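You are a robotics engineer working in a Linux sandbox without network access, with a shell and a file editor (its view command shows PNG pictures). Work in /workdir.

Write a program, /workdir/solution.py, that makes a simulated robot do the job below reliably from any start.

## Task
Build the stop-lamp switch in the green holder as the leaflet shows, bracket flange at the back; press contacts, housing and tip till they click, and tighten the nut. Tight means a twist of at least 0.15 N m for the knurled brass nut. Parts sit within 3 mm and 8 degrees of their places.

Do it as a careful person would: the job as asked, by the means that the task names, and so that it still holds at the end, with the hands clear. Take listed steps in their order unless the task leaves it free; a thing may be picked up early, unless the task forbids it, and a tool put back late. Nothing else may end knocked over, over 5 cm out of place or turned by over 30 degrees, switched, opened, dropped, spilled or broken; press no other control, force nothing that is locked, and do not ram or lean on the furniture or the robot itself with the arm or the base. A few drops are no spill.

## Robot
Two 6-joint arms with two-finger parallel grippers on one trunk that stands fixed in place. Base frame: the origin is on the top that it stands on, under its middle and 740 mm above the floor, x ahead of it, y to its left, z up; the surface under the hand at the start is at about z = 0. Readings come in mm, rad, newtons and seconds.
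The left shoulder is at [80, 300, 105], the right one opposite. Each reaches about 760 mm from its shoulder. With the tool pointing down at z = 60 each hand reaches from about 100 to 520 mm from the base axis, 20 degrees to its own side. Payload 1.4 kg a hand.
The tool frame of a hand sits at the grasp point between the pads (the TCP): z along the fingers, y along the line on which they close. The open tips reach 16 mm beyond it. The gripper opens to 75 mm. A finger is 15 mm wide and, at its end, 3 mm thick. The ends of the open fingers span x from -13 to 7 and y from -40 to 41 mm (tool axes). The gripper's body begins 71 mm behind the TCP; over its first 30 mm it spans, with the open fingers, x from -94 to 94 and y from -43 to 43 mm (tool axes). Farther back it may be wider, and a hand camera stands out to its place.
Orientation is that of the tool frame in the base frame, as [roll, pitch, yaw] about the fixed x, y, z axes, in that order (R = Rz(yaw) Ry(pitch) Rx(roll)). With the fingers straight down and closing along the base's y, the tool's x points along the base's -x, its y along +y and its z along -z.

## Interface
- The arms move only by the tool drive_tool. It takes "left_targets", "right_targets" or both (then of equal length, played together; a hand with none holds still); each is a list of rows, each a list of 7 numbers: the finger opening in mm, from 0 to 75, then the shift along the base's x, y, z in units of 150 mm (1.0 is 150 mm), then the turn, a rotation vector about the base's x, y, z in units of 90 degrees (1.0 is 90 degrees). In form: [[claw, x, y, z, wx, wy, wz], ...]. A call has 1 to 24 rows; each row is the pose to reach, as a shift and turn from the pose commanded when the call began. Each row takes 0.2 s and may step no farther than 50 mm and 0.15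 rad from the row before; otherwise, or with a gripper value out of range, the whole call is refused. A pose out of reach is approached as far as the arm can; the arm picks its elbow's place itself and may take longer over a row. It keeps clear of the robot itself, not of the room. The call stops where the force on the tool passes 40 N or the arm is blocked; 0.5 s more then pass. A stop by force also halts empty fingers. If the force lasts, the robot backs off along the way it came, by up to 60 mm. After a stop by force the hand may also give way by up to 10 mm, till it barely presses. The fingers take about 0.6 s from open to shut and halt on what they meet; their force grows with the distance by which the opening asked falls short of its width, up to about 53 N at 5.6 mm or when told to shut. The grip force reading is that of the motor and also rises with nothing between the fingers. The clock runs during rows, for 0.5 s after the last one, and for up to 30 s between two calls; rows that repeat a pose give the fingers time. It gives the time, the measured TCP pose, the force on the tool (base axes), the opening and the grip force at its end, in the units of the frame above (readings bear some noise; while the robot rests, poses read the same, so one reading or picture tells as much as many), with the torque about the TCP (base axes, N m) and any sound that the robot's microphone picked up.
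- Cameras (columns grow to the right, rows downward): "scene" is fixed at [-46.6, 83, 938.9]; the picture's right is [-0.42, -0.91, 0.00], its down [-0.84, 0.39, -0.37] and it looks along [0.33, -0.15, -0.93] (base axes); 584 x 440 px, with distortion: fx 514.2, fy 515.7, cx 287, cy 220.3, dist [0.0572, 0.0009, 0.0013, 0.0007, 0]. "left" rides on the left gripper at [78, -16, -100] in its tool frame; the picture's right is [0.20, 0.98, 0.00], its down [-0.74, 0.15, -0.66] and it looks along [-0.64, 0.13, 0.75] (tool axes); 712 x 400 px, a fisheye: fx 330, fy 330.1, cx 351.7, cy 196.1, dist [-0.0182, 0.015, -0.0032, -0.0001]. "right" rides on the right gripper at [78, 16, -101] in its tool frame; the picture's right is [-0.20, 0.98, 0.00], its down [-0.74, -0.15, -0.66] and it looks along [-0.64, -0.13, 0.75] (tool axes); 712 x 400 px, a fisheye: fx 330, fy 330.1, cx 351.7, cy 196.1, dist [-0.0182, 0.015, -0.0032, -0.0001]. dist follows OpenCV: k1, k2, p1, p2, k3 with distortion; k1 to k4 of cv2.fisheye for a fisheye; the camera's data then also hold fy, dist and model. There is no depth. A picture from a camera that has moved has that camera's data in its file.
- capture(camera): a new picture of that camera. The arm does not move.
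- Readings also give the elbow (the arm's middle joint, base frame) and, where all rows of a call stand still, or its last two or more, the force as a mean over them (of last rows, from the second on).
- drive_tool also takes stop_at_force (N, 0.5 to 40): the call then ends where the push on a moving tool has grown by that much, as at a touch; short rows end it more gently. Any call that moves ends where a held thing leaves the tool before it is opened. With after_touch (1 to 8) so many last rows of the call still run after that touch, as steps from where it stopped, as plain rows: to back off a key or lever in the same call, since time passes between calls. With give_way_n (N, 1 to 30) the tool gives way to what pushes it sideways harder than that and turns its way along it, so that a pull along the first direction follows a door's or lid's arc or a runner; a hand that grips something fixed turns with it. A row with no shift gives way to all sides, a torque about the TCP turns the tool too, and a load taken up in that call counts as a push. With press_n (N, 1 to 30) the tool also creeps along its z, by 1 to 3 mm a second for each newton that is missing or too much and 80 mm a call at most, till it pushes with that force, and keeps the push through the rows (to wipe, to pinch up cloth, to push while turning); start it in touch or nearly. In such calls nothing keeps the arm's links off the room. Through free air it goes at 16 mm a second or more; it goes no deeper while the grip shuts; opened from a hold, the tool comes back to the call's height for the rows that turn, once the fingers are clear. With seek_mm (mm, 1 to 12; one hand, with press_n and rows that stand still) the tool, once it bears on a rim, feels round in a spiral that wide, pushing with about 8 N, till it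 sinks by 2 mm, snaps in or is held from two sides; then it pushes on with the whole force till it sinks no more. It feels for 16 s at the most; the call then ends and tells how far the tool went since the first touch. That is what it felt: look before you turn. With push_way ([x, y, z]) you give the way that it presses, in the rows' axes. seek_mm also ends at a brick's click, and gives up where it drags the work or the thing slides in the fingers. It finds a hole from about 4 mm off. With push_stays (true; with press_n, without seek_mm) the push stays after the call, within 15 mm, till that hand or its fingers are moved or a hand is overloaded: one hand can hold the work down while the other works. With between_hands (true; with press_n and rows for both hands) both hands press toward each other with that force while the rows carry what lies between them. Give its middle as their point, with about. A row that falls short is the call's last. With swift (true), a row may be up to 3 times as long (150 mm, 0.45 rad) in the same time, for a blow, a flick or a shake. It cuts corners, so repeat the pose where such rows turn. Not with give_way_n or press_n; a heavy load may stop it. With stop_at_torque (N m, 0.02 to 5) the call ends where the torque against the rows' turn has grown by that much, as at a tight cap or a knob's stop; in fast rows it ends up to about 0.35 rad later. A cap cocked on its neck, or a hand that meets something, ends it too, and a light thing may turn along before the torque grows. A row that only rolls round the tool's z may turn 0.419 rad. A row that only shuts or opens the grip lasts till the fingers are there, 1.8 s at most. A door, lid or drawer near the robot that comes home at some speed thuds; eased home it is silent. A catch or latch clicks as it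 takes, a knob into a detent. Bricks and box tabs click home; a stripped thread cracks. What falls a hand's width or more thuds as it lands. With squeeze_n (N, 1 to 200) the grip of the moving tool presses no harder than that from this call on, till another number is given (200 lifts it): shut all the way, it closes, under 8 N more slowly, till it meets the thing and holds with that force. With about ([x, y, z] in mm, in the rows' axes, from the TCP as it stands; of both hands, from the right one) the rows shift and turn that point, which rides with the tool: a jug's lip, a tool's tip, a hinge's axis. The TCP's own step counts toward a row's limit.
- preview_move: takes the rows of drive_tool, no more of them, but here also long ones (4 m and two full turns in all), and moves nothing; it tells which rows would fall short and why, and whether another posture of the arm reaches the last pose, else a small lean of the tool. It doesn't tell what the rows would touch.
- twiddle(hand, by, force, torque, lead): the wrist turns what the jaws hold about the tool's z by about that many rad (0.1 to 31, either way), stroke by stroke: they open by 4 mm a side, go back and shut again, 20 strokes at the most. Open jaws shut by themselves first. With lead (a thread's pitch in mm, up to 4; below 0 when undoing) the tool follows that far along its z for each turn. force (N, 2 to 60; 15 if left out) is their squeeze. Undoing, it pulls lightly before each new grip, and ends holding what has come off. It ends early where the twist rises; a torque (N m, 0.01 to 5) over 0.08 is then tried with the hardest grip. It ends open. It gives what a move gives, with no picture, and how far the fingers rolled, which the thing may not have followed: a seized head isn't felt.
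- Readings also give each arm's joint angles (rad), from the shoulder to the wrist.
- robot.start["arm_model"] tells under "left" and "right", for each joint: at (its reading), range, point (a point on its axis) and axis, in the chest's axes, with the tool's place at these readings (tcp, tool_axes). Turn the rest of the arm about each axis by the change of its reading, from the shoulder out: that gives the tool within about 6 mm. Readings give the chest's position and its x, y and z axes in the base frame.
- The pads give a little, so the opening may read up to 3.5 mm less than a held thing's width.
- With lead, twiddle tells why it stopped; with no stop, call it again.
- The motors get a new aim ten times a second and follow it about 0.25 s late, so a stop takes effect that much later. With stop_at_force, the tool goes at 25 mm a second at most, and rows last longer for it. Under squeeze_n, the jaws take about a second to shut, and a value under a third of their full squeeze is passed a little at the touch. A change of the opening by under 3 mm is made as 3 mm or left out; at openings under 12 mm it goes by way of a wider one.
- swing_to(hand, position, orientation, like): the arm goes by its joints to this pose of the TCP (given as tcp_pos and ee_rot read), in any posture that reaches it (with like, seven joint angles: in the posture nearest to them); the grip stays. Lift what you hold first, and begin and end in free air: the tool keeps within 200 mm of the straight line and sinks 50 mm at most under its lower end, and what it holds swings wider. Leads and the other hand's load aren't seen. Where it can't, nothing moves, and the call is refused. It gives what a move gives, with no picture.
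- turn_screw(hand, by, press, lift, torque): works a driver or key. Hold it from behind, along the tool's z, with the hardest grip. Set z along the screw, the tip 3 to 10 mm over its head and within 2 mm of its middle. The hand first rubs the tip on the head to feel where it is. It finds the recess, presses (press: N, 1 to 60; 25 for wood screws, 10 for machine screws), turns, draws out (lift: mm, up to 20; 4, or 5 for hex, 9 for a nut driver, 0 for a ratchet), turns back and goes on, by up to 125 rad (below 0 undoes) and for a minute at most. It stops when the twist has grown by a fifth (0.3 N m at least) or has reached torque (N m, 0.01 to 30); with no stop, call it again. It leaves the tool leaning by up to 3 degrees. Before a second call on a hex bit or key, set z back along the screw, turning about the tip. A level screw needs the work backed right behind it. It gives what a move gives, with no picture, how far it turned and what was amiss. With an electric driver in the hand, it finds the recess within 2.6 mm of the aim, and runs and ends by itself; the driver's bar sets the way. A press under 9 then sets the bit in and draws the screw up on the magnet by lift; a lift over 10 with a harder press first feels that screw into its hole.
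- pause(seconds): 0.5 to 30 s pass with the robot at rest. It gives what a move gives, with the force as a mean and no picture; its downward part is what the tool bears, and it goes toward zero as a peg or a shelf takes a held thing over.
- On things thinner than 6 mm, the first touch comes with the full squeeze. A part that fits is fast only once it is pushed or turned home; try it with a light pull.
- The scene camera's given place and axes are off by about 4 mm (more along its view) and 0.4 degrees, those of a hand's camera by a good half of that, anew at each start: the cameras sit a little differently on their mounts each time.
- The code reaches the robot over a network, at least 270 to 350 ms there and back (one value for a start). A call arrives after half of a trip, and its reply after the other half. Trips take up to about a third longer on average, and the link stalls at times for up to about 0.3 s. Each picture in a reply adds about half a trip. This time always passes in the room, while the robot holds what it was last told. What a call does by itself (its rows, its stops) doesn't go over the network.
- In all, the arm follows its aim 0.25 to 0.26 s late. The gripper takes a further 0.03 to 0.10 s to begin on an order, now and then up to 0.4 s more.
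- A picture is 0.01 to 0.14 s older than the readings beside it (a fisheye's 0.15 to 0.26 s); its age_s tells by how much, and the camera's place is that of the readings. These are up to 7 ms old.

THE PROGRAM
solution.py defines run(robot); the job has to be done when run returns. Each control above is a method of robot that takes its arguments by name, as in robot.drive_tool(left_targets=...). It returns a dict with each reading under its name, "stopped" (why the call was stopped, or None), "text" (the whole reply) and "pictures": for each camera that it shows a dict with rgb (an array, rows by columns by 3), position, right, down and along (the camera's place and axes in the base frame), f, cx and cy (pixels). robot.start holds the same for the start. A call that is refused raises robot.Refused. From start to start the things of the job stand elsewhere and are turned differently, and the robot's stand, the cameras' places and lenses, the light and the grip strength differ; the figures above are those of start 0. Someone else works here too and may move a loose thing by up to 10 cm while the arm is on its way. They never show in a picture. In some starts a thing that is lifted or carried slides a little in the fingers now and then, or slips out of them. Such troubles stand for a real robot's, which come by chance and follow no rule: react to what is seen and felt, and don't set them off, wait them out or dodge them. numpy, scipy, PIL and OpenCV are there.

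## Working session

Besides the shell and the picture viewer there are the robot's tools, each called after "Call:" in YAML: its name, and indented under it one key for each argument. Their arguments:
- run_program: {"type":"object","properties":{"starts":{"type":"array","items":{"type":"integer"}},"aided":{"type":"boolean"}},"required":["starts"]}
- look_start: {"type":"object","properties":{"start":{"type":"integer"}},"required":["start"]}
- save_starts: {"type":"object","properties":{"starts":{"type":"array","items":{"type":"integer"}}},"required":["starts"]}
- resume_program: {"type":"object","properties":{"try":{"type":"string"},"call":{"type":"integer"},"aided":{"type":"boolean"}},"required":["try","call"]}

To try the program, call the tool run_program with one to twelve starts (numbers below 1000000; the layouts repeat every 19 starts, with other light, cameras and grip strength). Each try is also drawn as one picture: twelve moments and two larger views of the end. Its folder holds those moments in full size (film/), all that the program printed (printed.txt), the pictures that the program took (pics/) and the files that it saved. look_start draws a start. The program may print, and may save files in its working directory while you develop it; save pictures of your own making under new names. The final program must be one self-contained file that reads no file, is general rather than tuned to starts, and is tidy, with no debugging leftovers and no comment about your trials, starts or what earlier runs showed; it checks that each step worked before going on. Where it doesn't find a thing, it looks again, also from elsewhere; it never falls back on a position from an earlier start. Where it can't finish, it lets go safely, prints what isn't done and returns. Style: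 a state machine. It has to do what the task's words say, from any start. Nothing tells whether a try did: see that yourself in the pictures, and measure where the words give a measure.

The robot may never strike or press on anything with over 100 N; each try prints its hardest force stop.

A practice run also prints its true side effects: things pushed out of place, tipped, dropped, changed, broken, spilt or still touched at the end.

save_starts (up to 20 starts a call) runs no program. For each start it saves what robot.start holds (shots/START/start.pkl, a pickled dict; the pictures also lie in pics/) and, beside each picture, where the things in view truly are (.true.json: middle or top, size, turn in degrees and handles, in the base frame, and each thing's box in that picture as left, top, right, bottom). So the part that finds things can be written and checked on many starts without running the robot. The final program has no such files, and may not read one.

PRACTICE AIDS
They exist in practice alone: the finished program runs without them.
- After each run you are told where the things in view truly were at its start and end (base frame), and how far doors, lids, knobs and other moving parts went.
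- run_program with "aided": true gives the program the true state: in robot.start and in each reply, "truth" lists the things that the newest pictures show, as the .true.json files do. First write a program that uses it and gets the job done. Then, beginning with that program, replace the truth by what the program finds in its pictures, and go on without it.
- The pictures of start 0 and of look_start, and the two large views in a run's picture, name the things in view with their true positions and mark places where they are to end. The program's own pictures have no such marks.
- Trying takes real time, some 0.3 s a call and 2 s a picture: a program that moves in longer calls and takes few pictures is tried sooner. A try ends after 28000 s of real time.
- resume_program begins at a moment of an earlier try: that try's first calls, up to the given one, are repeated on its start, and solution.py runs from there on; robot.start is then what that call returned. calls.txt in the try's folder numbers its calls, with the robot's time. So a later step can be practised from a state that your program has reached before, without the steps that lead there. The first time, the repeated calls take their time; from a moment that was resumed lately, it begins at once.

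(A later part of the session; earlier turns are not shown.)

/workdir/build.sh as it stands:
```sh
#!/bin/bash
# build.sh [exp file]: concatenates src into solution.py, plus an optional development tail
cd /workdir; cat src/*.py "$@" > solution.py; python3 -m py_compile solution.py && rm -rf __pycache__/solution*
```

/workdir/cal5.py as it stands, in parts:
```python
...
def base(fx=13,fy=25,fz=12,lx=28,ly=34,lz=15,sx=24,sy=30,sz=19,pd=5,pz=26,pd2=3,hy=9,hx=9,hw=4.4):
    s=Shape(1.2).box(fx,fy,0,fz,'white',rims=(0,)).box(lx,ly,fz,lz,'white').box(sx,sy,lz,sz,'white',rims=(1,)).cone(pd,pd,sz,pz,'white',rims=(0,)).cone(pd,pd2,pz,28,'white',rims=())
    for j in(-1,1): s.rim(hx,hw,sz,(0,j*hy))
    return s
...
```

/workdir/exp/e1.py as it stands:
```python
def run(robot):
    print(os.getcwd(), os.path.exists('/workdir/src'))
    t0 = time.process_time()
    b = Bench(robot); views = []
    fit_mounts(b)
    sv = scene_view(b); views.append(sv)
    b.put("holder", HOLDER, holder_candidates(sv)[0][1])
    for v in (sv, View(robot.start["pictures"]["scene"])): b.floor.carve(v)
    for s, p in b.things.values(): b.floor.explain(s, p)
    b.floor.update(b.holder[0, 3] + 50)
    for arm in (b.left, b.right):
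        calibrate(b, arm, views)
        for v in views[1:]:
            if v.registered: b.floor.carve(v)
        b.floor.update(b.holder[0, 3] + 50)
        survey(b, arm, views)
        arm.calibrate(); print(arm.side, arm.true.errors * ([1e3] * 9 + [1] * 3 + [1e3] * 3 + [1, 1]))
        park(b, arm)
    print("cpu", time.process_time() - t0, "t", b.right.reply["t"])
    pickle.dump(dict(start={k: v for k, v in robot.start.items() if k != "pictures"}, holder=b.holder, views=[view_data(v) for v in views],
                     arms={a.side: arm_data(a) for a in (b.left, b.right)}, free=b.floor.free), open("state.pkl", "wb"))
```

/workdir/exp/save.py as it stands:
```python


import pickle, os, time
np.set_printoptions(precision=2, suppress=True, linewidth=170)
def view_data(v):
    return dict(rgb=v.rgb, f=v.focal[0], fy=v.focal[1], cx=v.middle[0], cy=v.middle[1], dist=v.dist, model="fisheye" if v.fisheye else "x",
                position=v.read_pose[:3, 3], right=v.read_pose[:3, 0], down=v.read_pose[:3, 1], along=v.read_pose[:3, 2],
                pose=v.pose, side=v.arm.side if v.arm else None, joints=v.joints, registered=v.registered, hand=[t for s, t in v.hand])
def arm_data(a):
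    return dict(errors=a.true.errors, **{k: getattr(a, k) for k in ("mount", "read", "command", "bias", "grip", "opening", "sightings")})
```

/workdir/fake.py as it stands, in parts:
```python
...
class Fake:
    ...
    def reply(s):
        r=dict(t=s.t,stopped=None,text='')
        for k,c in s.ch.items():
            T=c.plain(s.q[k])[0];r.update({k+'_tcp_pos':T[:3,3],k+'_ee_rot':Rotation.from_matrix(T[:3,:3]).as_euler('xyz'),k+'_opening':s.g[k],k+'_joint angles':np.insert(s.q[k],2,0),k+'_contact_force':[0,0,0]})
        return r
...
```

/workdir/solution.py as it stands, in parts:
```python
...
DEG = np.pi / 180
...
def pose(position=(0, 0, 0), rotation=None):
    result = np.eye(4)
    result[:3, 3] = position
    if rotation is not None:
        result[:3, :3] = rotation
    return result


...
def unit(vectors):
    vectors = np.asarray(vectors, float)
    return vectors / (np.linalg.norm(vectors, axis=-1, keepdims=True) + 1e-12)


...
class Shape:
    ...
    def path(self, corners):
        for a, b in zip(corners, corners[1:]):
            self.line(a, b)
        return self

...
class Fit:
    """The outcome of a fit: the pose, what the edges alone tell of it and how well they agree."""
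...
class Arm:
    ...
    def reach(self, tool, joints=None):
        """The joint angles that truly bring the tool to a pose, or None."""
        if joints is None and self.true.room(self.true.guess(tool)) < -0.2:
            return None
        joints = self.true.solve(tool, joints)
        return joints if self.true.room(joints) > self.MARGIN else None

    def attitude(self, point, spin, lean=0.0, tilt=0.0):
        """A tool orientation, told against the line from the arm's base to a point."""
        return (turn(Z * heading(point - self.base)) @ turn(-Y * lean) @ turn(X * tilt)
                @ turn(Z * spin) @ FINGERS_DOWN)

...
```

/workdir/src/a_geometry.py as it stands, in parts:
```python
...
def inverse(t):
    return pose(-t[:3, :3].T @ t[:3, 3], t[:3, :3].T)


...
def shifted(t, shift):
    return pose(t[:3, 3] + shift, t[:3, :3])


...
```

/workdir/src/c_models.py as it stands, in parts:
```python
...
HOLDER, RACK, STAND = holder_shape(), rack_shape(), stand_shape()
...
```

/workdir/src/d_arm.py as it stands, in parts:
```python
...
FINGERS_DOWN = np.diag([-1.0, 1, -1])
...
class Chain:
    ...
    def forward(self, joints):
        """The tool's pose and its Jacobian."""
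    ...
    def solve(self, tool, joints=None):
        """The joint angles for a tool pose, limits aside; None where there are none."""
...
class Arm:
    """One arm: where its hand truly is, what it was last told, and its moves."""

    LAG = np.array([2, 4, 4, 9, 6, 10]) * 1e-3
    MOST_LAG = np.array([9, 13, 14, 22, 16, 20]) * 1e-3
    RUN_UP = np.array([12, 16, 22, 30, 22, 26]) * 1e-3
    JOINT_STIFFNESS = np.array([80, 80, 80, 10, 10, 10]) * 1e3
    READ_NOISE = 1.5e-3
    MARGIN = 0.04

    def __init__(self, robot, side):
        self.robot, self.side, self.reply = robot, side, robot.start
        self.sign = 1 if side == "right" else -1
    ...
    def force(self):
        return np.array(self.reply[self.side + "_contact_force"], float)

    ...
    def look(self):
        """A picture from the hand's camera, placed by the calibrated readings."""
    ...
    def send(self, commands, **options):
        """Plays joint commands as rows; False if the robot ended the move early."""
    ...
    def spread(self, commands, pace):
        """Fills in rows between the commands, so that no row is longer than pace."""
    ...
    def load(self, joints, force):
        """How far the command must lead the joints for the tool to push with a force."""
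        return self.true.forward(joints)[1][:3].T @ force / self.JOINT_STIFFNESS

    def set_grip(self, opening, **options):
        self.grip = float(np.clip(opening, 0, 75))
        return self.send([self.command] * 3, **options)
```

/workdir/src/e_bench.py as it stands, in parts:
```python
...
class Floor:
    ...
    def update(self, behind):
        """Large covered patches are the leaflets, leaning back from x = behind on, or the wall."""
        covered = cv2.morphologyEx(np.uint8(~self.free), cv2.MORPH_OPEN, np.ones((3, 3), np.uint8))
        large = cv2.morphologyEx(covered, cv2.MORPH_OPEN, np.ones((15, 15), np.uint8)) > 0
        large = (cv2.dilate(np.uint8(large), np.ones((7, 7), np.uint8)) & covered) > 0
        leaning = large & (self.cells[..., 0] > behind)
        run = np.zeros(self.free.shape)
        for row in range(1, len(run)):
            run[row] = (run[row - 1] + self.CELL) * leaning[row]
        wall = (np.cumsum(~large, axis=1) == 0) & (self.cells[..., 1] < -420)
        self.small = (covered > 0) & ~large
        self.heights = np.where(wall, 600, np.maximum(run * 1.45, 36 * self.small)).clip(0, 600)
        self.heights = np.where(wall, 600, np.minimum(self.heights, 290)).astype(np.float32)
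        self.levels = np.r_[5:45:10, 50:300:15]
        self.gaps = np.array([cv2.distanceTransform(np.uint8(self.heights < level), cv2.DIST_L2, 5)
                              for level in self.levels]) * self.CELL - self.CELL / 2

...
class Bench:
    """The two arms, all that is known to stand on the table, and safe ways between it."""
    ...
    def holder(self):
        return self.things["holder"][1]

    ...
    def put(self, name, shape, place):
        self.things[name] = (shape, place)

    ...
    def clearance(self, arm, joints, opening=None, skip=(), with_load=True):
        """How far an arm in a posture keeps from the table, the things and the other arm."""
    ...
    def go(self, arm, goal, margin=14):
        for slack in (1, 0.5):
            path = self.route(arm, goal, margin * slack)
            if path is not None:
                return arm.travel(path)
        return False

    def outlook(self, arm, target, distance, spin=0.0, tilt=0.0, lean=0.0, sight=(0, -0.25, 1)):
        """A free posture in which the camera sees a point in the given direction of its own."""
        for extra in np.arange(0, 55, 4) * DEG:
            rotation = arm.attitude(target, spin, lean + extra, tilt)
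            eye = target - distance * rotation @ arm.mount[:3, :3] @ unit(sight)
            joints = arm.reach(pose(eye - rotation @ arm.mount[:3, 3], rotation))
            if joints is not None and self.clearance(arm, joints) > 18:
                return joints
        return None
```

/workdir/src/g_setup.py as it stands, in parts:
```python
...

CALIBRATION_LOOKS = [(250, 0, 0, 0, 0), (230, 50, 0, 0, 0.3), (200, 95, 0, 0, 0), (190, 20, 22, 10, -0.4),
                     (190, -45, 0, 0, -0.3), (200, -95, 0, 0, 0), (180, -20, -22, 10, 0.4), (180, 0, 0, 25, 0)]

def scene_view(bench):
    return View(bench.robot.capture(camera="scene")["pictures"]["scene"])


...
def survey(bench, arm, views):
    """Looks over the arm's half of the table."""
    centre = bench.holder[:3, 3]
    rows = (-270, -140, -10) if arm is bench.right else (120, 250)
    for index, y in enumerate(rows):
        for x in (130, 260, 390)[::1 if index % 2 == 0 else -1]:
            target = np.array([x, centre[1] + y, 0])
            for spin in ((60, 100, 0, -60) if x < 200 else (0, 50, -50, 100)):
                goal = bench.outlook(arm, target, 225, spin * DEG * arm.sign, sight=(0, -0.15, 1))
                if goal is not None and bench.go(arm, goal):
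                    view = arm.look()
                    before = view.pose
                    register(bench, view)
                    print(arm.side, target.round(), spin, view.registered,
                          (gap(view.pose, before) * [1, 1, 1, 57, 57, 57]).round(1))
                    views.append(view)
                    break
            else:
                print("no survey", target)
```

View /workdir/v/a.png

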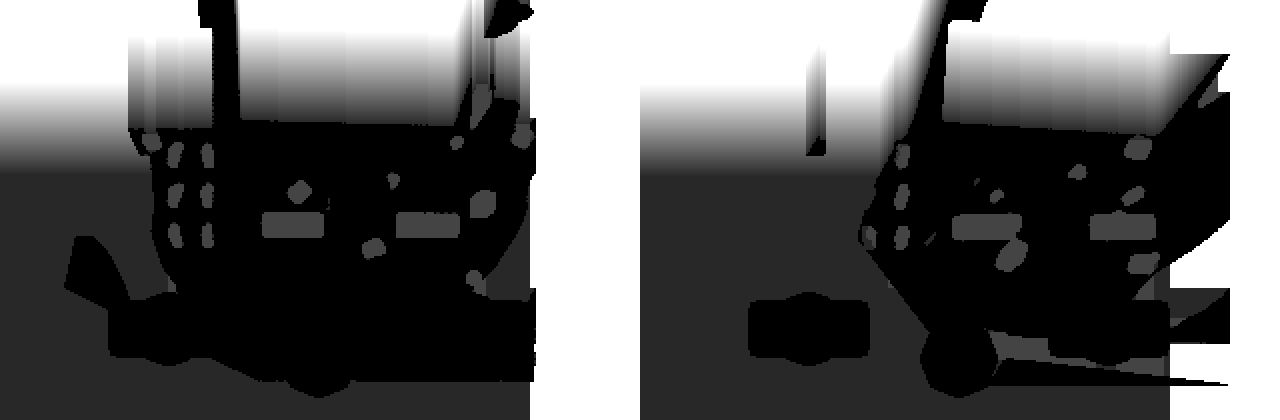

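```bash
cd /workdir && python3 - <<'E'
s=open('/workdir/src/e_bench.py').read()
s=s.replace('''        wall = (np.cumsum(~large, axis=1) == 0) & (self.cells[..., 1] < -420)
''','''        beside = cv2.dilate(np.uint8(self.free & (self.cells[..., 0] > 170)), np.ones((131, 1), np.uint8))
        wall = (np.cumsum(beside, axis=1) == 0) & (self.cells[..., 1] < -440)
''')
s=s.replace('''        self.heights = np.where(wall, 600, np.maximum(run * 1.45, 36 * self.small)).clip(0, 600)
        self.heights = np.where(wall, 600, np.minimum(self.heights, 290)).astype(np.float32)
''','''        self.heights = np.where(wall, 600, np.maximum(run * 1.45, 36 * self.small).clip(0, 270))
''')
a=s.index('        for extra in np.arange(0, 55, 4) * DEG:')
s=s[:a]+'''        for farther in (0, 20, 45, 80):
            for extra in np.arange(0, 50, 4) * DEG:
                rotation = arm.attitude(target, spin, lean + extra, tilt)
                eye = target - (distance + farther) * rotation @ arm.mount[:3, :3] @ unit(sight)
                joints = arm.reach(pose(eye - rotation @ arm.mount[:3, 3], rotation))
                if joints is not None:
                    if self.clearance(arm, joints) > 16:
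                        return joints
                    break
        return None
'''
open('/workdir/src/e_bench.py','w').write(s)
s=open('/workdir/src/g_setup.py').read()
a=s.index('CALIBRATION_LOOKS');b=s.index('def scene_view')
s=s[:a]+'''CALIBRATION_LOOKS = [(255, 0, 0, 0, 0), (230, 50, 0, 0, 0.3), (200, 95, 0, 0, 0), (205, 20, 20, 5, -0.4),
                     (205, -45, 0, 0, -0.3), (200, -95, 0, 0, 0), (205, -20, -18, 5, 0.4), (200, 0, 0, 22, 0)]


'''+s[b:]
open('/workdir/src/g_setup.py','w').write(s)
E
./build.sh exp/save.py exp/e1.py; cd /tmp && python3 - <<'E'
import sys;sys.path.insert(0,'/workdir')
from fake import *
exec(open('/workdir/solution.py').read())
def register(b,v,rough=False,sighting=True): v.fit=Fit(v.pose,np.eye(6),0,0);return False
import builtins
def print(*a):
    if 'no' in str(a[0]) or a[0]=='cpu': builtins.print(*a)
for n in(0,12,6): run(Fake(n))
E
```

```text
no survey [ 130.   -351.68    0.  ]
no survey [ 130.   -221.68    0.  ]
cpu 5.57937584 t 65.8000000000004
no look left -95 None
no look left -20 None
no survey [ 130.   -325.31    0.  ]
cpu 5.935885497 t 63.600000000000364
no survey [ 130.   -342.97    0.  ]
no survey [ 130.   -212.97    0.  ]
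cpu 5.768161033 t 65.8000000000004
```

```bash
cd /workdir && python3 - <<'E'
s=open('/workdir/src/g_setup.py').read()
s=s.replace('''            target = np.array([x, centre[1] + y, 0])
''','''            target = np.array([x, centre[1] + y, 0])
            target[0] = max(x, arm.base[0] + np.sqrt(max(0, 160 ** 2 - (target[1] - arm.base[1]) ** 2)))
''')
open('/workdir/src/g_setup.py','w').write(s)
E
./build.sh exp/save.py exp/e1.py
```

```text
(no output)
```

Call:
run_program:
  starts: [0,1,6,12]

```text
start 0: the program ran to its end; ended at 126 s after 69 calls; force stops 0; side effects: none; picture: runs/005_start0/film.png
truly, at the start (base frame, mm): white terminal base middle [326.0, 42.0, 14.0], turned -48.0 degrees; steel spring middle [312.0, -24.0, 7.0], turned 172.0 degrees; yellow slider middle [349.0, -142.0, 8.0], turned -131.0 degrees; black plunger middle [297.0, -14.0, 20.0], turned -107.0 degrees; pedal bracket middle [216.0, -108.0, 2.0], turned 18.0 degrees; steel washer middle [265.0, -223.0, 6.0], turned -98.0 degrees; blue switch housing middle [300.0, -320.0, 26.0], turned 179.0 degrees; knurled brass nut middle [157.0, -307.0, 5.0], turned -72.0 degrees; red rubber tip middle [428.0, -273.0, 6.0], turned 157.0 degrees; fifth switch plunger middle [405.0, 286.0, 31.0], slid to 0.0 (shut 0.0, open 8.0); white door switch middle [402.0, 287.0, 8.0], turned -20.0 degrees; sixth switch plunger middle [406.0, 225.0, 31.0], slid to 0.0 (shut 0.0, open 8.0); third switch plunger middle [325.0, 286.0, 31.0], slid to 0.0 (shut 0.0, open 8.0); white door switch middle [402.0, 224.0, 8.0], turned 7.0 degrees; white door switch middle [322.0, 287.0, 8.0], turned -20.0 degrees; fourth switch plunger middle [326.0, 224.0, 31.0], slid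 to 0.0 (shut 0.0, open 8.0)
truly, at the end (base frame, mm): white terminal base middle [326.0, 42.0, 14.0], turned -48.0 degrees; steel spring middle [312.0, -24.0, 7.0], turned 172.0 degrees; yellow slider middle [349.0, -142.0, 8.0], turned -131.0 degrees; black plunger middle [297.0, -14.0, 20.0], turned -107.0 degrees; pedal bracket middle [216.0, -108.0, 2.0], turned 18.0 degrees; steel washer middle [265.0, -223.0, 6.0], turned -98.0 degrees; brass contact middle [263.0, 97.0, 20.0], turned -90.0 degrees; brass contact middle [263.0, 59.0, 20.0], turned -90.0 degrees; blue switch housing middle [300.0, -320.0, 26.0], turned 179.0 degrees; knurled brass nut middle [157.0, -307.0, 5.0], turned -72.0 degrees; red rubber tip middle [428.0, -273.0, 6.0], turned 157.0 degrees; first switch plunger middle [246.0, 289.0, 31.0], slid to 0.0 (shut 0.0, open 8.0); white door switch middle [242.0, 289.0, 8.0], turned 13.0 degrees; third switch plunger middle [325.0, 286.0, 31.0], slid to 0.0 (shut 0.0, open 8.0); white door switch middle [322.0, 287.0, 8.0], turned -20.0 degrees; second switch plunger middle [246.0, 224.0, 31.0], slid to 0.0 (shut 0.0, open 8.0)
truly, parts that move: fifth switch plunger slides from 0 (shut) to 8 (open) mm: 0 at the start, 0 to 0 on the way, 0 at the end; sixth switch plunger slides from 0 (shut) to 8 (open) mm: 0 at the start, 0 to 0 on the way, 0 at the end; third switch plunger slides from 0 (shut) to 8 (open) mm: 0 at the start, 0 to 0 on the way, 0 at the end; fourth switch plunger slides from 0 (shut) to 8 (open) mm: 0 at the start, 0 to 0 on the way, 0 at the end; first switch plunger slides from 0 (shut) to 8 (open) mm: 0 at the start, 0 to 0 on the way, 0 at the end; second switch plunger slides from 0 (shut) to 8 (open) mm: 0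 at the start, 0 to 0 on the way, 0 at the end

left 0 True 0.84 662 [-5.2 -6.5 -3.8  0.  -2.9  0.5]
left 50 True 0.88 622 [ 0.5  0.  -0.6  0.3 -0.2  0.3]
left 95 True 0.91 634 [-0.4 -0.1 -0.5 -0.2  0.6  0. ]
left 20 True 0.88 557 [-1.3  0.6 -0.5 -0.   0.   0.1]
left -45 True 0.83 617 [ 0.  -0.7 -0.2 -0.1 -0.4  0. ]
left -95 True 0.87 662 [ 1.7  0.5  0.2  0.3 -0.1  0.3]
left -20 True 0.56 599 [0.3 0.9 0.4 0.2 0.1 0.1]
left 0 True 0.84 614 [ 0.4  0.7 -0.6  0.1 -0.1  0. ]
left [130.  38.   0.] 60 True [ 0.5 -0.4 -0.3 -0.1 -0.   0.2]
left [260.  38.   0.] 0 False [0. 0. 0. 0. 0. 0.]
anchor left [  1.7  10.5 -20.9  17.3  -0.2   2.3] t: 51.3
left_tcp_pos: [351.0, 62.7, 87.1]
left_ee_rot: [-3.095, -0.016, 2.466]
left_contact_force: [-4.6, 3.1, -1.1]
left_wrist_torque: [-0.03, 0.01, 0.02]
left_opening: 75.1
left_gripper_force: 0.0
l
left [390.  38.   0.] 0 True [-0.8 -0.5  1.7 -0.2 -0.2  0.2]
anchor left [ -0.  -13.5  20.2 -16.5  -3.3   3.8] t: 53.8
left_tcp_pos: [347.5, 177.8, 89.3]
left_ee_rot: [-3.098, -0.032, 2.754]
left_contact_force: [3.4, -1.4, 0.2]
left_wrist_torque: [0.01, 0.03, -0.07]
left_opening: 75.1
left_gripper_force: 0.1
l
left [390. 168.   0.] 0 False [0. 0. 0. 0. 0. 0.]
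left [260. 168.   0.] 0 False [0. 0. 0. 0. 0. 0.]
left [151. 168.   0.] 60 False [0. 0. 0. 0. 0. 0.]
left [ 11.72   7.31  -5.84 -19.04  44.6   16.36   3.54  -4.85  -4.63   0.09   0.18  -0.73  -1.16  -4.83  -0.34  -3.54  -2.55]
right 0 True 0.83 662 [ 6.8 -6.2  1.7 -1.2  0.4  2.3]
right 50 True 0.96 591 [1.2 0.6 0.1 0.  0.5 0.4]
right 95 True 0.94 636 [ 1.3 -2.  -1.1 -0.1  0.3 -0.4]
right 20 True 0.9 625 [-0.1 -0.9 -0.5 -0.2 -0.3  0.2]
right -45 True 0.92 659 [ 0.4 -0.6 -1.2 -0.4 -0.4 -0.2]
right -95 True 0.87 662 [-0.8  1.2 -0.6 -0.3 -0.1  0.2]
right -20 True 0.89 596 [ 0.3  0.3  0.5  0.   0.2 -0.2]
right 0 True 0.92 620 [ 0.  -0.4  1.  -0.1 -0.   0.3]
right [ 211. -352.    0.] 0 False [0. 0. 0. 0. 0. 0.]
right [ 260. -352.    0.] 0 False [0. 0. 0. 0. 0. 0.]
right [ 390. -352.    0.] 0 False [0. 0. 0. 0. 0. 0.]
right [ 390. -222.    0.] 0 True [ 0.8  0.5  0.8  0.3 -0.1 -0. ]
right [ 260. -222.    0.] 0 True [ 0.6 -0.1  0.6  0.2 -0.2 -0.2]
right [ 200. -222.    0.] 60 False [0. 0. 0. 0. 0. 0.]
right [130. -92.   0.] 60 True [-0.3 -0.7 -0.5 -0.3 -0.2 -0.1]
right [260. -92.   0.] 0 True [ 0.1  0.  -0.1 -0.  -0.1  0.1]
right [390. -92.   0.] 0 True [ 0.5 -0.2  0.3  0.1  0.  -0.2]
right [  7.21  -6.69   8.61  19.21  13.15 -34.63  -2.    -4.49  -3.48   0.06   0.03  -0.75  -1.74  -4.6   -0.47   9.47   0.11]
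cpu 10.045147616 t 125.6

start 1: the program ran to its end; ended at 121 s after 69 calls; force stops 0; side effects: none; picture: runs/005_start1/film.png
truly, at the start (base frame, mm): white terminal base middle [363.0, -43.0, 14.0], turned 69.0 degrees; steel spring middle [358.0, 44.0, 7.0], turned 178.0 degrees; yellow slider middle [410.0, 160.0, 8.0], turned -40.0 degrees; black plunger middle [309.0, -36.0, 28.0], turned -43.0 degrees; pedal bracket middle [106.0, -115.0, 2.0], turned 40.0 degrees; steel washer middle [270.0, -228.0, 6.0], turned -99.0 degrees; brass contact middle [263.0, 97.0, 20.0], turned -90.0 degrees; brass contact middle [263.0, 59.0, 20.0], turned -90.0 degrees; blue switch housing middle [247.0, -88.0, 26.0], turned -145.0 degrees; knurled brass nut middle [326.0, -176.0, 5.0], turned 153.0 degrees; red rubber tip middle [317.0, -325.0, 6.0], turned 109.0 degrees; fifth switch plunger middle [405.0, 286.0, 31.0], slid to 0.0 (shut 0.0, open 8.0); white door switch middle [402.0, 287.0, 8.0], turned -20.0 degrees; sixth switch plunger middle [406.0, 225.0, 31.0], slid to 0.0 (shut 0.0, open 8.0); third switch plunger middle [325.0, 286.0, 31.0], slid to 0.0 (shut 0.0, open 8.0); white door switch middle [402.0, 224.0, 8.0], turned 7.0 degrees
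truly, at the end (base frame, mm): white terminal base middle [363.0, -43.0, 14.0], turned 69.0 degrees; steel spring middle [358.0, 44.0, 7.0], turned 178.0 degrees; yellow slider middle [410.0, 160.0, 8.0], turned -40.0 degrees; black plunger middle [309.0, -36.0, 28.0], turned -43.0 degrees; pedal bracket middle [106.0, -115.0, 2.0], turned 40.0 degrees; steel washer middle [270.0, -228.0, 6.0], turned -99.0 degrees; brass contact middle [263.0, 97.0, 20.0], turned -90.0 degrees; brass contact middle [263.0, 59.0, 20.0], turned -90.0 degrees; blue switch housing middle [247.0, -88.0, 26.0], turned -145.0 degrees; knurled brass nut middle [326.0, -176.0, 5.0], turned 153.0 degrees; red rubber tip middle [317.0, -325.0, 6.0], turned 109.0 degrees; first switch plunger middle [246.0, 289.0, 31.0], slid to 0.0 (shut 0.0, open 8.0); white door switch middle [242.0, 289.0, 8.0], turned 13.0 degrees; third switch plunger middle [325.0, 286.0, 31.0], slid to 0.0 (shut 0.0, open 8.0); white door switch middle [322.0, 287.0, 8.0], turned -20.0 degrees; second switch plunger middle [246.0, 224.0, 31.0], slid to 0.0 (shut 0.0, open 8.0)
truly, parts that move: fifth switch plunger slides from 0 (shut) to 8 (open) mm: 0 at the start, 0 to 0 on the way, 0 at the end; sixth switch plunger slides from 0 (shut) to 8 (open) mm: 0 at the start, 0 to 0 on the way, 0 at the end; third switch plunger slides from 0 (shut) to 8 (open) mm: 0 at the start, 0 to 0 on the way, 0 at the end; first switch plunger slides from 0 (shut) to 8 (open) mm: 0 at the start, 0 to 0 on the way, 0 at the end; second switch plunger slides from 0 (shut) to 8 (open) mm: 0 at the start, 0 to 0 on the way, 0 at the end; fourth switch plunger slides from 0 (shut) to 8 (open) mm: 0 at the start, 0 to 0 on the way,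 0 at the end
cp_pos: [301.5, -29.1, 93.9]
left_ee_rot: [-3.089, -0.005, 3.045]
left_contact_force: [3.0, -4.4, 0.2]
left_wrist_torque: [0.06, 0.02, -0.02]
left_opening: 75.0
left_gripper_force: 0.1
l
left -45 True 0.85 623 [ 0.4  0.  -0.2  0.  -0.2 -0.2]
left -95 True 0.88 662 [ 2.3  1.3 -0.3  0.2 -0.3  0.2]
anchor left [ -0.7  -1.7  -0.7  -8.1 -10.6 -26.1] t: 34.5
left_tcp_pos: [278.9, -116.0, 115.7]
left_ee_rot: [-2.705, 0.074, 2.611]
left_contact_force: [-1.1, 2.1, -1.8]
left_wrist_torque: [0.1, 0.02, 0.02]
left_opening: 75.0
left_gripper_force: 0.0
l
left -20 True 0.59 603 [ 1.1  0.7 -0.1  0.3 -0.1  0.2]
left 0 True 0.81 614 [ 1.3  1.3 -1.1  0.1  0.2 -0.2]
left [130.  34.   0.] 60 True [ 1.1 -0.4 -1.6  0.1 -0.1  0.2]
left [260.  34.   0.] 0 True [ 0.1 -0.8  0.3 -0.1 -0.1 -0.1]
left [390.  34.   0.] 0 False [0. 0. 0. 0. 0. 0.]
left [390. 164.   0.] 0 False [0. 0. 0. 0. 0. 0.]
left [260. 164.   0.] 0 False [0. 0. 0. 0. 0. 0.]
left [145. 164.   0.] 60 False [0. 0. 0. 0. 0. 0.]
left [   9.46   21.39  -10.43   41.3    57.76 -101.18    4.39   -4.41   -3.45    0.24    0.01   -1.48    0.87   -5.73    1.31    2.9   -11.16]
anchor left [ 4.2  8.6 -6.3  5.2  0.8 26.3] t: 63.1
left_tcp_pos: [257.8, 364.1, 124.2]
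left_ee_rot: [-3.083, 0.053, -2.747]
left_contact_force: [-2.1, -1.2, -1.5]
left_wrist_torque: [0.02, 0.0, -0.05]
left_opening: 75.0
left_gripper_force: 0.0
right 0 True 0.81 662 [-11.6   1.9  -3.2   2.1  -3.   -0.9]
right 50 True 0.91 576 [-0.9 -2.3 -4.2  0.6 -0.1  0.1]
right 95 True 0.86 636 [ 0.5 -2.3 -1.5  0.1  0.1 -0.4]
right 20 True 0.85 621 [ 0.2 -2.1 -1.8  0.3 -0.5  0.3]
right -45 True 0.83 657 [-0.3 -0.6 -2.2 -0.1 -0.7 -0.1]
right -95 True 0.78 662 [-1.4  1.6 -0.7 -0.3 -0.3  0.2]
right -20 True 0.8 606 [ 0.3  0.1  0.2  0.1  0.2 -0.1]
right 0 True 0.83 620 [ 0.3 -1.4  0.8 -0.1 -0.   0.1]
right [ 210. -356.    0.] 0 False [0. 0. 0. 0. 0. 0.]
right [ 260. -356.    0.] 0 False [0. 0. 0. 0. 0. 0.]
right [ 390. -356.    0.] 0 False [0. 0. 0. 0. 0. 0.]
right [ 390. -226.    0.] 0 True [-0.2  0.2  0.5  0.3 -0.4 -0.1]
right [ 260. -226.    0.] 0 True [ 0.3 -0.1  0.7  0.2 -0.2 -0.1]
right [ 202. -226.    0.] 60 False [0. 0. 0. 0. 0. 0.]
right [130. -96.   0.] 60 True [-0.  -0.5 -0.2 -0.3  0.1 -0. ]
right [260. -96.   0.] 0 True [ 0.1  0.   0.6 -0.   0.2  0.3]
right [390. -96.   0.] 0 True [ 0.1  0.4  0.4  0.  -0.1 -0.1]
right [  7.28  -9.04  -5.93 -56.23   7.51  21.25  -4.28  -4.38  -3.57  -0.06   0.07  -0.95  -1.45  -6.51   0.23 -14.88  -7.79]
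cpu 10.348798899 t 120.5

start 6: the program ran to its end; ended at 123 s after 69 calls; force stops 0; side effects: none; picture: runs/005_start6/film.png
truly, at the start (base frame, mm): white terminal base middle [345.0, 119.0, 14.0], turned -23.0 degrees; steel spring middle [279.0, 172.0, 7.0], turned 12.0 degrees; yellow slider middle [76.0, 24.0, 8.0], turned -22.0 degrees; black plunger middle [173.0, -118.0, 20.0], turned -170.0 degrees; pedal bracket middle [96.0, -122.0, 2.0], turned 20.0 degrees; steel washer middle [213.0, -247.0, 18.0], turned -90.0 degrees; blue switch housing middle [323.0, -260.0, 26.0], turned 56.0 degrees; knurled brass nut middle [278.0, -139.0, 5.0], turned -159.0 degrees; red rubber tip middle [267.0, -296.0, 6.0], turned 91.0 degrees; fifth switch plunger middle [355.0, 286.0, 31.0], slid to 0.0 (shut 0.0, open 8.0); white door switch middle [352.0, 287.0, 8.0], turned -20.0 degrees; sixth switch plunger middle [356.0, 225.0, 31.0], slid to 0.0 (shut 0.0, open 8.0); white door switch middle [352.0, 224.0, 8.0], turned 7.0 degrees; leaflet middle [513.0, -189.0, 133.0], turned -94.0 degrees; third switch plunger middle [275.0, 286.0, 31.0], slid to 0.0 (shut 0.0, open 8.0); white door switch middle [272.0, 287.0, 8.0], turned -20.0 degrees
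truly, at the end (base frame, mm): white terminal base middle [345.0, 119.0, 14.0], turned -23.0 degrees; steel spring middle [279.0, 172.0, 7.0], turned 12.0 degrees; yellow slider middle [76.0, 24.0, 8.0], turned -22.0 degrees; black plunger middle [173.0, -118.0, 20.0], turned -170.0 degrees; pedal bracket middle [96.0, -122.0, 2.0], turned 20.0 degrees; steel washer middle [213.0, -247.0, 18.0], turned -90.0 degrees; brass contact middle [213.0, 97.0, 20.0], turned -90.0 degrees; blue switch housing middle [323.0, -260.0, 26.0], turned 56.0 degrees; knurled brass nut middle [278.0, -139.0, 5.0], turned -159.0 degrees; red rubber tip middle [267.0, -296.0, 6.0], turned 91.0 degrees; third switch plunger middle [275.0, 286.0, 31.0], slid to 0.0 (shut 0.0, open 8.0); first switch plunger middle [196.0, 289.0, 31.0], slid to 0.0 (shut 0.0, open 8.0); white door switch middle [272.0, 287.0, 8.0], turned -20.0 degrees; white door switch middle [192.0, 289.0, 8.0], turned 13.0 degrees; fifth switch plunger middle [355.0, 286.0, 31.0], slid to 0.0 (shut 0.0, open 8.0); fourth switch plunger middle [276.0, 224.0, 31.0], slid to 0.0 (shut 0.0, open 8.0)
truly, parts that move: fifth switch plunger slides from 0 (shut) to 8 (open) mm: 0 at the start, 0 to 0 on the way, 0 at the end; sixth switch plunger slides from 0 (shut) to 8 (open) mm: 0 at the start, 0 to 0 on the way, 0 at the end; third switch plunger slides from 0 (shut) to 8 (open) mm: 0 at the start, 0 to 0 on the way, 0 at the end; fourth switch plunger slides from 0 (shut) to 8 (open) mm: 0 at the start, 0 to 0 on the way, 0 at the end; first switch plunger slides from 0 (shut) to 8 (open) mm: 0 at the start, 0 to 0 on the way, 0 at the end; second switch plunger slides from 0 (shut) to 8 (open) mm: 0 at the start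, 0 to 0 on the way, 0 at the end
/workdir/runs/005_start6 True
right mount 0.72 [ 76.59  18.05 -97.7 ]
left mount 0.73 [ 77.15 -14.67 -98.52]
left 0 True 0.87 662 [-6.5  8.1 -1.8  0.1  0.8  1. ]
left 50 True 0.84 637 [ 1.4  1.2 -1.6  0.1  0.3  0.3]
left 95 True 0.93 632 [-0.4 -0.1 -1.  -0.1  0.4 -0.2]
left 20 True 0.91 536 [-1.9 -0.1 -0.9  0.1  0.  -0. ]
left -45 True 0.86 615 [ 0.5  0.8  0.3 -0.2 -0.4 -0.2]
left -95 True 0.88 662 [ 2.3  0.6 -0.1  0.2 -0.3  0.3]
left -20 True 0.91 593 [ 0.5  1.9 -0.1  0.1 -0.2 -0. ]
left 0 True 0.84 613 [ 1.   0.8 -0.1  0.3  0.1 -0.1]
left [130.  47.   0.] 60 True [ 0.6 -0.4 -0.4  0.2 -0.2  0.3]
left [260.  47.   0.] 0 True [ 0.1 -1.7  0.6 -0.1 -0.2 -0.1]
left [390.  47.   0.] 0 False [0. 0. 0. 0. 0. 0.]
left [390. 177.   0.] 0 False [0. 0. 0. 0. 0. 0.]
left [260. 177.   0.] 0 False [0. 0. 0. 0. 0. 0.]
left [162. 177.   0.] 60 False [0. 0. 0. 0. 0. 0.]
left [ -6.95  15.67  -4.98   4.56 -12.66  12.     1.99  -3.68  -3.68  -0.25  -0.25  -1.36   0.1   -5.88   0.02  -5.01   9.96]
right 0 True 0.83 662 [-5.4  8.6 -0.7 -0.7 -1.8  1.3]
right 50 True 0.88 557 [-1.3 -1.   0.5 -0.  -0.2 -0. ]
right 95 True 0.91 634 [ 1.6 -0.3 -0.9 -0.1  0.2 -0.1]
right 20 True 0.89 628 [ 0.6 -1.3 -0.7  0.1 -0.5  0.3]
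right -45 True 0.85 662 [ 0.5 -0.8 -1.1 -0.2 -0.4 -0.1]
right -95 True 0.83 662 [-1.5  0.7  0.  -0.1 -0.1  0.2]
right -20 True 0.88 601 [-0.4 -0.2  0.7  0.1  0.3 -0. ]
right 0 True 0.89 618 [ 0.  -0.6  1.3 -0.1 -0.1  0.3]
right [ 214. -343.    0.] 0 False [0. 0. 0. 0. 0. 0.]
right [ 260. -343.    0.] 0 False [0. 0. 0. 0. 0. 0.]
right [ 390. -343.    0.] 0 False [0. 0. 0. 0. 0. 0.]
right [ 390. -213.    0.] 0 True [ 0.7 -1.2  1.4  0.1 -0.1 -0.2]
right [ 260. -213.    0.] 0 False [0. 0. 0. 0. 0. 0.]
right [ 194. -213.    0.] 60 False [0. 0. 0. 0. 0. 0.]
right [130. -83.   0.] 60 True [-0.4 -0.4 -0.4 -0.4 -0.  -0.1]
right [260. -83.   0.] 0 True [-0.6 -0.1 -0.1  0.1 -0.1  0.2]
right [390. -83.   0.] 0 True [ 0.7 -0.  -0.   0.3  0.1 -0.1]
right [ 11.36   1.91   0.73 -12.16  33.56 -14.9    4.09  -1.54  -2.68   0.13   0.15  -1.17  -2.73  -0.92  -0.3   -7.17   8.36]
cpu 10.554214511000001 t 122.8

start 12: the program ran to its end; ended at 120 s after 66 calls; force stops 0; side effects: none; picture: runs/005_start12/film.png
truly, at the start (base frame, mm): white terminal base middle [412.0, -338.0, 14.0], turned -111.0 degrees; steel spring middle [354.0, -29.0, 7.0], turned 130.0 degrees; yellow slider middle [321.0, -331.0, 8.0], turned 30.0 degrees; black plunger middle [231.0, 70.0, 20.0], turned 156.0 degrees; pedal bracket middle [187.0, -355.0, 2.0], turned 166.0 degrees; steel washer middle [266.0, -323.0, 6.0], turned -100.0 degrees; brass contact middle [263.0, -3.0, 20.0], turned -90.0 degrees; brass contact middle [263.0, -41.0, 20.0], turned -90.0 degrees; blue switch housing middle [200.0, -88.0, 26.0], turned 157.0 degrees; knurled brass nut middle [368.0, -225.0, 5.0], turned 160.0 degrees; red rubber tip middle [324.0, -67.0, 6.0], turned -127.0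 degrees; fifth switch plunger middle [405.0, 186.0, 31.0], slid to 0.0 (shut 0.0, open 8.0); white door switch middle [402.0, 187.0, 8.0], turned -20.0 degrees; leaflet middle [557.0, 330.0, 133.0], turned -90.0 degrees; third switch plunger middle [325.0, 186.0, 31.0], slid to 0.0 (shut 0.0, open 8.0); white door switch middle [322.0, 187.0, 8.0], turned -20.0 degrees
truly, at the end (base frame, mm): white terminal base middle [412.0, -338.0, 14.0], turned -111.0 degrees; steel spring middle [354.0, -29.0, 7.0], turned 130.0 degrees; yellow slider middle [321.0, -331.0, 8.0], turned 30.0 degrees; black plunger middle [231.0, 70.0, 20.0], turned 156.0 degrees; pedal bracket middle [187.0, -355.0, 2.0], turned 166.0 degrees; steel washer middle [266.0, -323.0, 6.0], turned -100.0 degrees; brass contact middle [263.0, -3.0, 20.0], turned -90.0 degrees; brass contact middle [263.0, -41.0, 20.0], turned -90.0 degrees; blue switch housing middle [200.0, -88.0, 26.0], turned 157.0 degrees; knurled brass nut middle [368.0, -225.0, 5.0], turned 160.0 degrees; red rubber tip middle [324.0, -67.0, 6.0], turned -127.0 degrees; first switch plunger middle [246.0, 189.0, 31.0], slid to 0.0 (shut 0.0, open 8.0); white door switch middle [242.0, 189.0, 8.0], turned 13.0 degrees; white door switch middle [322.0, 187.0, 8.0], turned -20.0 degrees; white door switch middle [402.0, 187.0, 8.0], turned -20.0 degrees; second switch plunger middle [246.0, 124.0, 31.0], slid to 0.0 (shut 0.0, open 8.0)
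truly, parts that move: fifth switch plunger slides from 0 (shut) to 8 (open) mm: 0 at the start, 0 to 0 on the way, 0 at the end; third switch plunger slides from 0 (shut) to 8 (open) mm: 0 at the start, 0 to 0 on the way, 0 at the end; first switch plunger slides from 0 (shut) to 8 (open) mm: 0 at the start, 0 to 0 on the way, 0 at the end; second switch plunger slides from 0 (shut) to 8 (open) mm: 0 at the start, 0 to 0 on the way, 0 at the end; fourth switch plunger slides from 0 (shut) to 8 (open) mm: 0 at the start, 0 to 0 on the way, 0 at the end; sixth switch plunger slides from 0 (shut) to 8 (open) mm: 0 at the start, 0 to 0 on the way, 0 at the end
/workdir/runs/005_start12 True
right mount 0.71 [  78.53   15.51 -101.92]
left mount 0.71 [  78.15  -13.39 -101.33]
left 0 True 0.85 654 [-2.7 -4.8 -2.1  1.4 -0.8 -0.5]
left 50 True 0.84 626 [ 1.9  0.7 -1.8  0.   0.3  0.2]
left 95 True 0.87 635 [-0.5  1.   0.  -0.1  0.   0.1]
left 20 True 0.81 579 [-1.1  1.  -0.8 -0.2 -0.1  0.2]
left -45 True 0.88 591 [ 0.9 -0.1 -1.1  0.1 -0.3  0.1]
no look left -95 None
no look left -20 None
left 0 True 0.81 615 [ 0.1  0.3 -0.   0.2 -0.1  0. ]
left [130. -65.   0.] 60 True [ 0.9 -1.  -1.   0.   0.   0.3]
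left [260. -65.   0.] 0 True [ 0.  -0.5  1.  -0.2 -0.3  0.1]
left [390. -65.   0.] 0 True [-0.4 -0.3  1.1 -0.3 -0.2  0.4]
left [390.  65.   0.] 0 False [0. 0. 0. 0. 0. 0.]
left [260.  65.   0.] 0 False [0. 0. 0. 0. 0. 0.]
left [130.  65.   0.] 60 False [0. 0. 0. 0. 0. 0.]
left [ 8.47 14.55 -3.27  9.4  18.25 -2.37  4.67 -5.34 -5.9   0.01  0.03 -0.3  -0.34 -3.35  0.01  1.08 -4.73]
right 0 True 0.82 620 [-3.7 -6.9  0.8  0.2 -1.1  1.2]
right 50 True 0.91 491 [ 0.2 -0.2 -1.1  0.1  0.2  0.2]
right 95 True 0.9 579 [-0.1 -2.1 -1.7  0.3  0.2 -0.3]
right 20 True 0.88 633 [ 0.4 -0.5  0.5 -0.5 -0.   0. ]
right -45 True 0.82 649 [-0.1 -0.1 -2.  -0.2 -0.5 -0.2]
right -95 True 0.91 565 [-1.2  2.1 -0.5 -0.3 -0.   0.3]
right -20 True 0.88 530 [-0.6  1.   0.3  0.   0.1 -0.1]
right 0 True 0.82 628 [-0.4 -0.2  1.1 -0.2 -0.  -0.1]
right [ 130. -455.    0.] 60 False [0. 0. 0. 0. 0. 0.]
right [ 260. -455.    0.] 0 False [0. 0. 0. 0. 0. 0.]
right [ 390. -455.    0.] 0 False [0. 0. 0. 0. 0. 0.]
right [ 390. -325.    0.] 0 True [-0.1  0.5 -0.2  0.3 -0.1  0.1]
right [ 260. -325.    0.] 0 True [ 0.3  0.6  0.9  0.4 -0.   0.1]
right [ 218. -325.    0.] 60 False [0. 0. 0. 0. 0. 0.]
right [ 181. -195.    0.] 60 True [ 0.3 -0.3  0.  -0.1  0.1 -0. ]
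right [ 260. -195.    0.] 0 True [-0.2  0.2  0.4 -0.   0.   0.1]
right [ 390. -195.    0.] 0 True [-0.2  1.1 -0.   0.  -0.1  0.1]
right [  0.11 -17.69   7.19 -10.34   6.17 -22.43  -8.05  -2.12  -4.63   0.19   0.18  -1.88  -0.14  -4.04  -0.42  -3.15  -3.5 ]
cpu 10.022500489999999 t 120.0
```

```bash
cd /workdir && cat >> exp/save.py <<'E'
_log = open("log.txt", "a")
def print(*a):
    _log.write(" ".join(str(x) for x in a) + "\n"); _log.flush()
class Proxy:
    def __init__(s, robot, start): s.r, s.start = robot, start
    def __getattr__(s, k): return getattr(s.r, k)
def load_bench(robot, path):
    st = pickle.load(open(path, "rb"))
    b = Bench(Proxy(robot, st["start"]))
    b.put("holder", HOLDER, st["holder"]); b.floor.free = st["free"]; b.floor.update(b.holder[0, 3] + 50)
    for a in (b.left, b.right):
        d = dict(st["arms"][a.side]); a.true.errors = d.pop("errors"); a.__dict__.update(d)
    return b, st
E
python3 - <<'E'
s=open('/workdir/src/d_arm.py').read()
s=s.replace("MOST_LAG = np.array([9, 13, 14, 22, 16, 20]) * 1e-3","MOST_LAG = np.array([25, 35, 40, 45, 40, 45]) * 1e-3")
open('/workdir/src/d_arm.py','w').write(s)
E
cat > exp/e2.py <<'E'
def run(robot):
    b, st = load_bench(robot, "/workdir/runs/005_start0/state.pkl"); b.ceiling = 0
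    a = b.right; L = []; rng = np.random.default_rng(0)
    def rec(tag, look=True):
        r = dict(tag=tag, cmd=a.command.copy(), read=a.read.copy(), reply={k: v for k, v in a.reply.items() if k != "pictures"})
        if look:
            v = a.look(); ok = register(b, v, sighting=False)
            r.update(read2=a.told.solve(v.read_pose @ inverse(a.read_mount), a.read), tool=inverse(b.holder) @ v.pose @ inverse(a.mount),
                     vis=a.true.solve(v.pose @ inverse(a.mount), a.read), agree=v.fit.agreement, count=v.fit.count)
        L.append(r); pickle.dump(L, open("L.pkl", "wb"))
    a.set_grip(8)
    T = b.holder @ pose([0, 0, 66], FINGERS_DOWN); q = a.reach(T)
    b.go(a, a.reach(shifted(T, 25 * Z))); rec("arrive")
    way = np.sign(a.reach(shifted(T, -5 * Z)) - q); print("way", way, a.reach(shifted(T, -5 * Z)) - q)
    def settle(end, ups=(1, 1, .6, .25, .08, 0, 0)):
        a.send([end - a.RUN_UP * way * s for s in ups])
    a.send(a.spread([q], 10) + [q])
    for k in range(6):
        a.send([q + rng.uniform(-1, 1, 6) * .025] * 3); rec("away", False)
        settle(q); rec("settle")
    for k in range(6):
        settle(q + np.linalg.solve(a.true.forward(q)[1], np.r_[rng.uniform(-1.5, 1.5, 3), 0, 0, 0])); rec("delta")
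    for k in range(5):
        a.send([q + rng.uniform(-1, 1, 6) * .025] * 3); rec("away", False)
        a.send([q + a.RUN_UP * way * s * (-1) ** i for i, s in enumerate((1.2, 1, .85, .7, .58, .46, .36, .27, .19, .12, .06, 0)) for _ in range(1 + (i < 8))]); rec("dither")
    settle(q); rec("settle")
    for z in (62, 58, 54, 50, 46):
        g = a.reach(b.holder @ pose([0, 0, z], FINGERS_DOWN)); a.send(a.spread([g], 2) + [g]); rec("down")
    a.set_grip(0)
    g = a.reach(b.holder @ pose([-14.5, 0, 46], FINGERS_DOWN)); settle(g); rec("over")
    for z in (42, 40, 39, 38, 37, 36, 34, 32, 30, 27, 24, 21, 18):
        g = a.reach(b.holder @ pose([-14.5, 0, z], FINGERS_DOWN)); ok = a.send(a.spread([g], 1) + [g, g]); rec("press")
        if not ok or a.force[2] > 30: break
    g = a.reach(b.holder @ pose([-14.5, 0, 50], FINGERS_DOWN)); a.send(a.spread([g], 5) + [g]); rec("up")
    g2 = a.reach(b.holder @ pose([-14.5, 0, 30], FINGERS_DOWN)); a.send(a.spread([g2], 2), stop_at_force=8); rec("stop8"); print(a.reply["text"])
    c = a.command.copy()
    a.send([c] * 2); rec("still")
    a.send(a.spread([g], 5) + [g]); rec("up")
    g3 = a.reach(b.holder @ pose([-14.5, 0, 41], FINGERS_DOWN)); settle(g3); rec("over")
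    a.send([g3] * 20, press_n=20); rec("press_n"); print(a.reply["text"])
    a.send([a.command] * 2); rec("still")
    a.send(a.spread([g], 5) + [g]); rec("up")
    print(robot.preview_move(right_targets=[[10, 0, 0, .2, 0, 0, 0], [10, 0, 0, 1.5, 0, 0, 0]]))
    print(robot.preview_move(right_targets=[[10, -1.6, .3, 0, 0, 0, 0], [10, -2, .5, 0, 0, 0, 0]]))
E
./build.sh exp/save.py exp/e2.py; tail -3 runs/005_start0/calls.txt | cut -c1-300
```

```text
67 122.3 s drive_tool
68 122.7 s capture
69 125.6 s drive_tool
```

Call:
resume_program:
  try: "005_start0"
  call: 69

```text
start 0: the program ran to its end; ended at 287 s after 108 calls; force stops 0; side effects: none; picture: runs/006_start0/film.png
truly, at the start (base frame, mm): white terminal base middle [326.0, 42.0, 14.0], turned -48.0 degrees; steel spring middle [312.0, -24.0, 7.0], turned 172.0 degrees; yellow slider middle [349.0, -142.0, 8.0], turned -131.0 degrees; black plunger middle [297.0, -14.0, 20.0], turned -107.0 degrees; pedal bracket middle [216.0, -108.0, 2.0], turned 18.0 degrees; steel washer middle [265.0, -223.0, 6.0], turned -98.0 degrees; blue switch housing middle [300.0, -320.0, 26.0], turned 179.0 degrees; knurled brass nut middle [157.0, -307.0, 5.0], turned -72.0 degrees; red rubber tip middle [428.0, -273.0, 6.0], turned 157.0 degrees; fifth switch plunger middle [405.0, 286.0, 31.0], slid to 0.0 (shut 0.0, open 8.0); white door switch middle [402.0, 287.0, 8.0], turned -20.0 degrees; sixth switch plunger middle [406.0, 225.0, 31.0], slid to 0.0 (shut 0.0, open 8.0); third switch plunger middle [325.0, 286.0, 31.0], slid to 0.0 (shut 0.0, open 8.0); white door switch middle [402.0, 224.0, 8.0], turned 7.0 degrees; white door switch middle [322.0, 287.0, 8.0], turned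 -20.0 degrees; fourth switch plunger middle [326.0, 224.0, 31.0], slid to 0.0 (shut 0.0, open 8.0)
truly, at the end (base frame, mm): white terminal base middle [326.0, 42.0, 14.0], turned -48.0 degrees; steel spring middle [358.0, 11.0, 4.0], turned 126.0 degrees; yellow slider middle [349.0, -142.0, 8.0], turned -131.0 degrees; black plunger middle [297.0, -14.0, 20.0], turned -107.0 degrees; pedal bracket middle [216.0, -108.0, 2.0], turned 18.0 degrees; steel washer middle [265.0, -223.0, 6.0], turned -98.0 degrees; brass contact middle [263.0, 97.0, 20.0], turned -90.0 degrees; brass contact middle [263.0, 59.0, 20.0], turned -90.0 degrees; blue switch housing middle [300.0, -320.0, 26.0], turned 179.0 degrees; knurled brass nut middle [157.0, -307.0, 5.0], turned -72.0 degrees; red rubber tip middle [428.0, -273.0, 6.0], turned 157.0 degrees; first switch plunger middle [246.0, 289.0, 31.0], slid to 0.0 (shut 0.0, open 8.0); white door switch middle [242.0, 289.0, 8.0], turned 13.0 degrees; third switch plunger middle [325.0, 286.0, 31.0], slid to 0.0 (shut 0.0, open 8.0); white door switch middle [322.0, 287.0, 8.0], turned -20.0 degrees; second switch plunger middle [246.0, 224.0, 31.0], slid to 0.0 (shut 0.0, open 8.0)
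truly, parts that move: fifth switch plunger slides from 0 (shut) to 8 (open) mm: 0 at the start, 0 to 0 on the way, 0 at the end; sixth switch plunger slides from 0 (shut) to 8 (open) mm: 0 at the start, 0 to 0 on the way, 0 at the end; third switch plunger slides from 0 (shut) to 8 (open) mm: 0 at the start, 0 to 0 on the way, 0 at the end; fourth switch plunger slides from 0 (shut) to 8 (open) mm: 0 at the start, 0 to 0 on the way, 0 at the end; first switch plunger slides from 0 (shut) to 8 (open) mm: 0 at the start, 0 to 0 on the way, 0 at the end; second switch plunger slides from 0 (shut) to 8 (open) mm: 0 at the start, 0 to 0 on the way, 0 at the end
```

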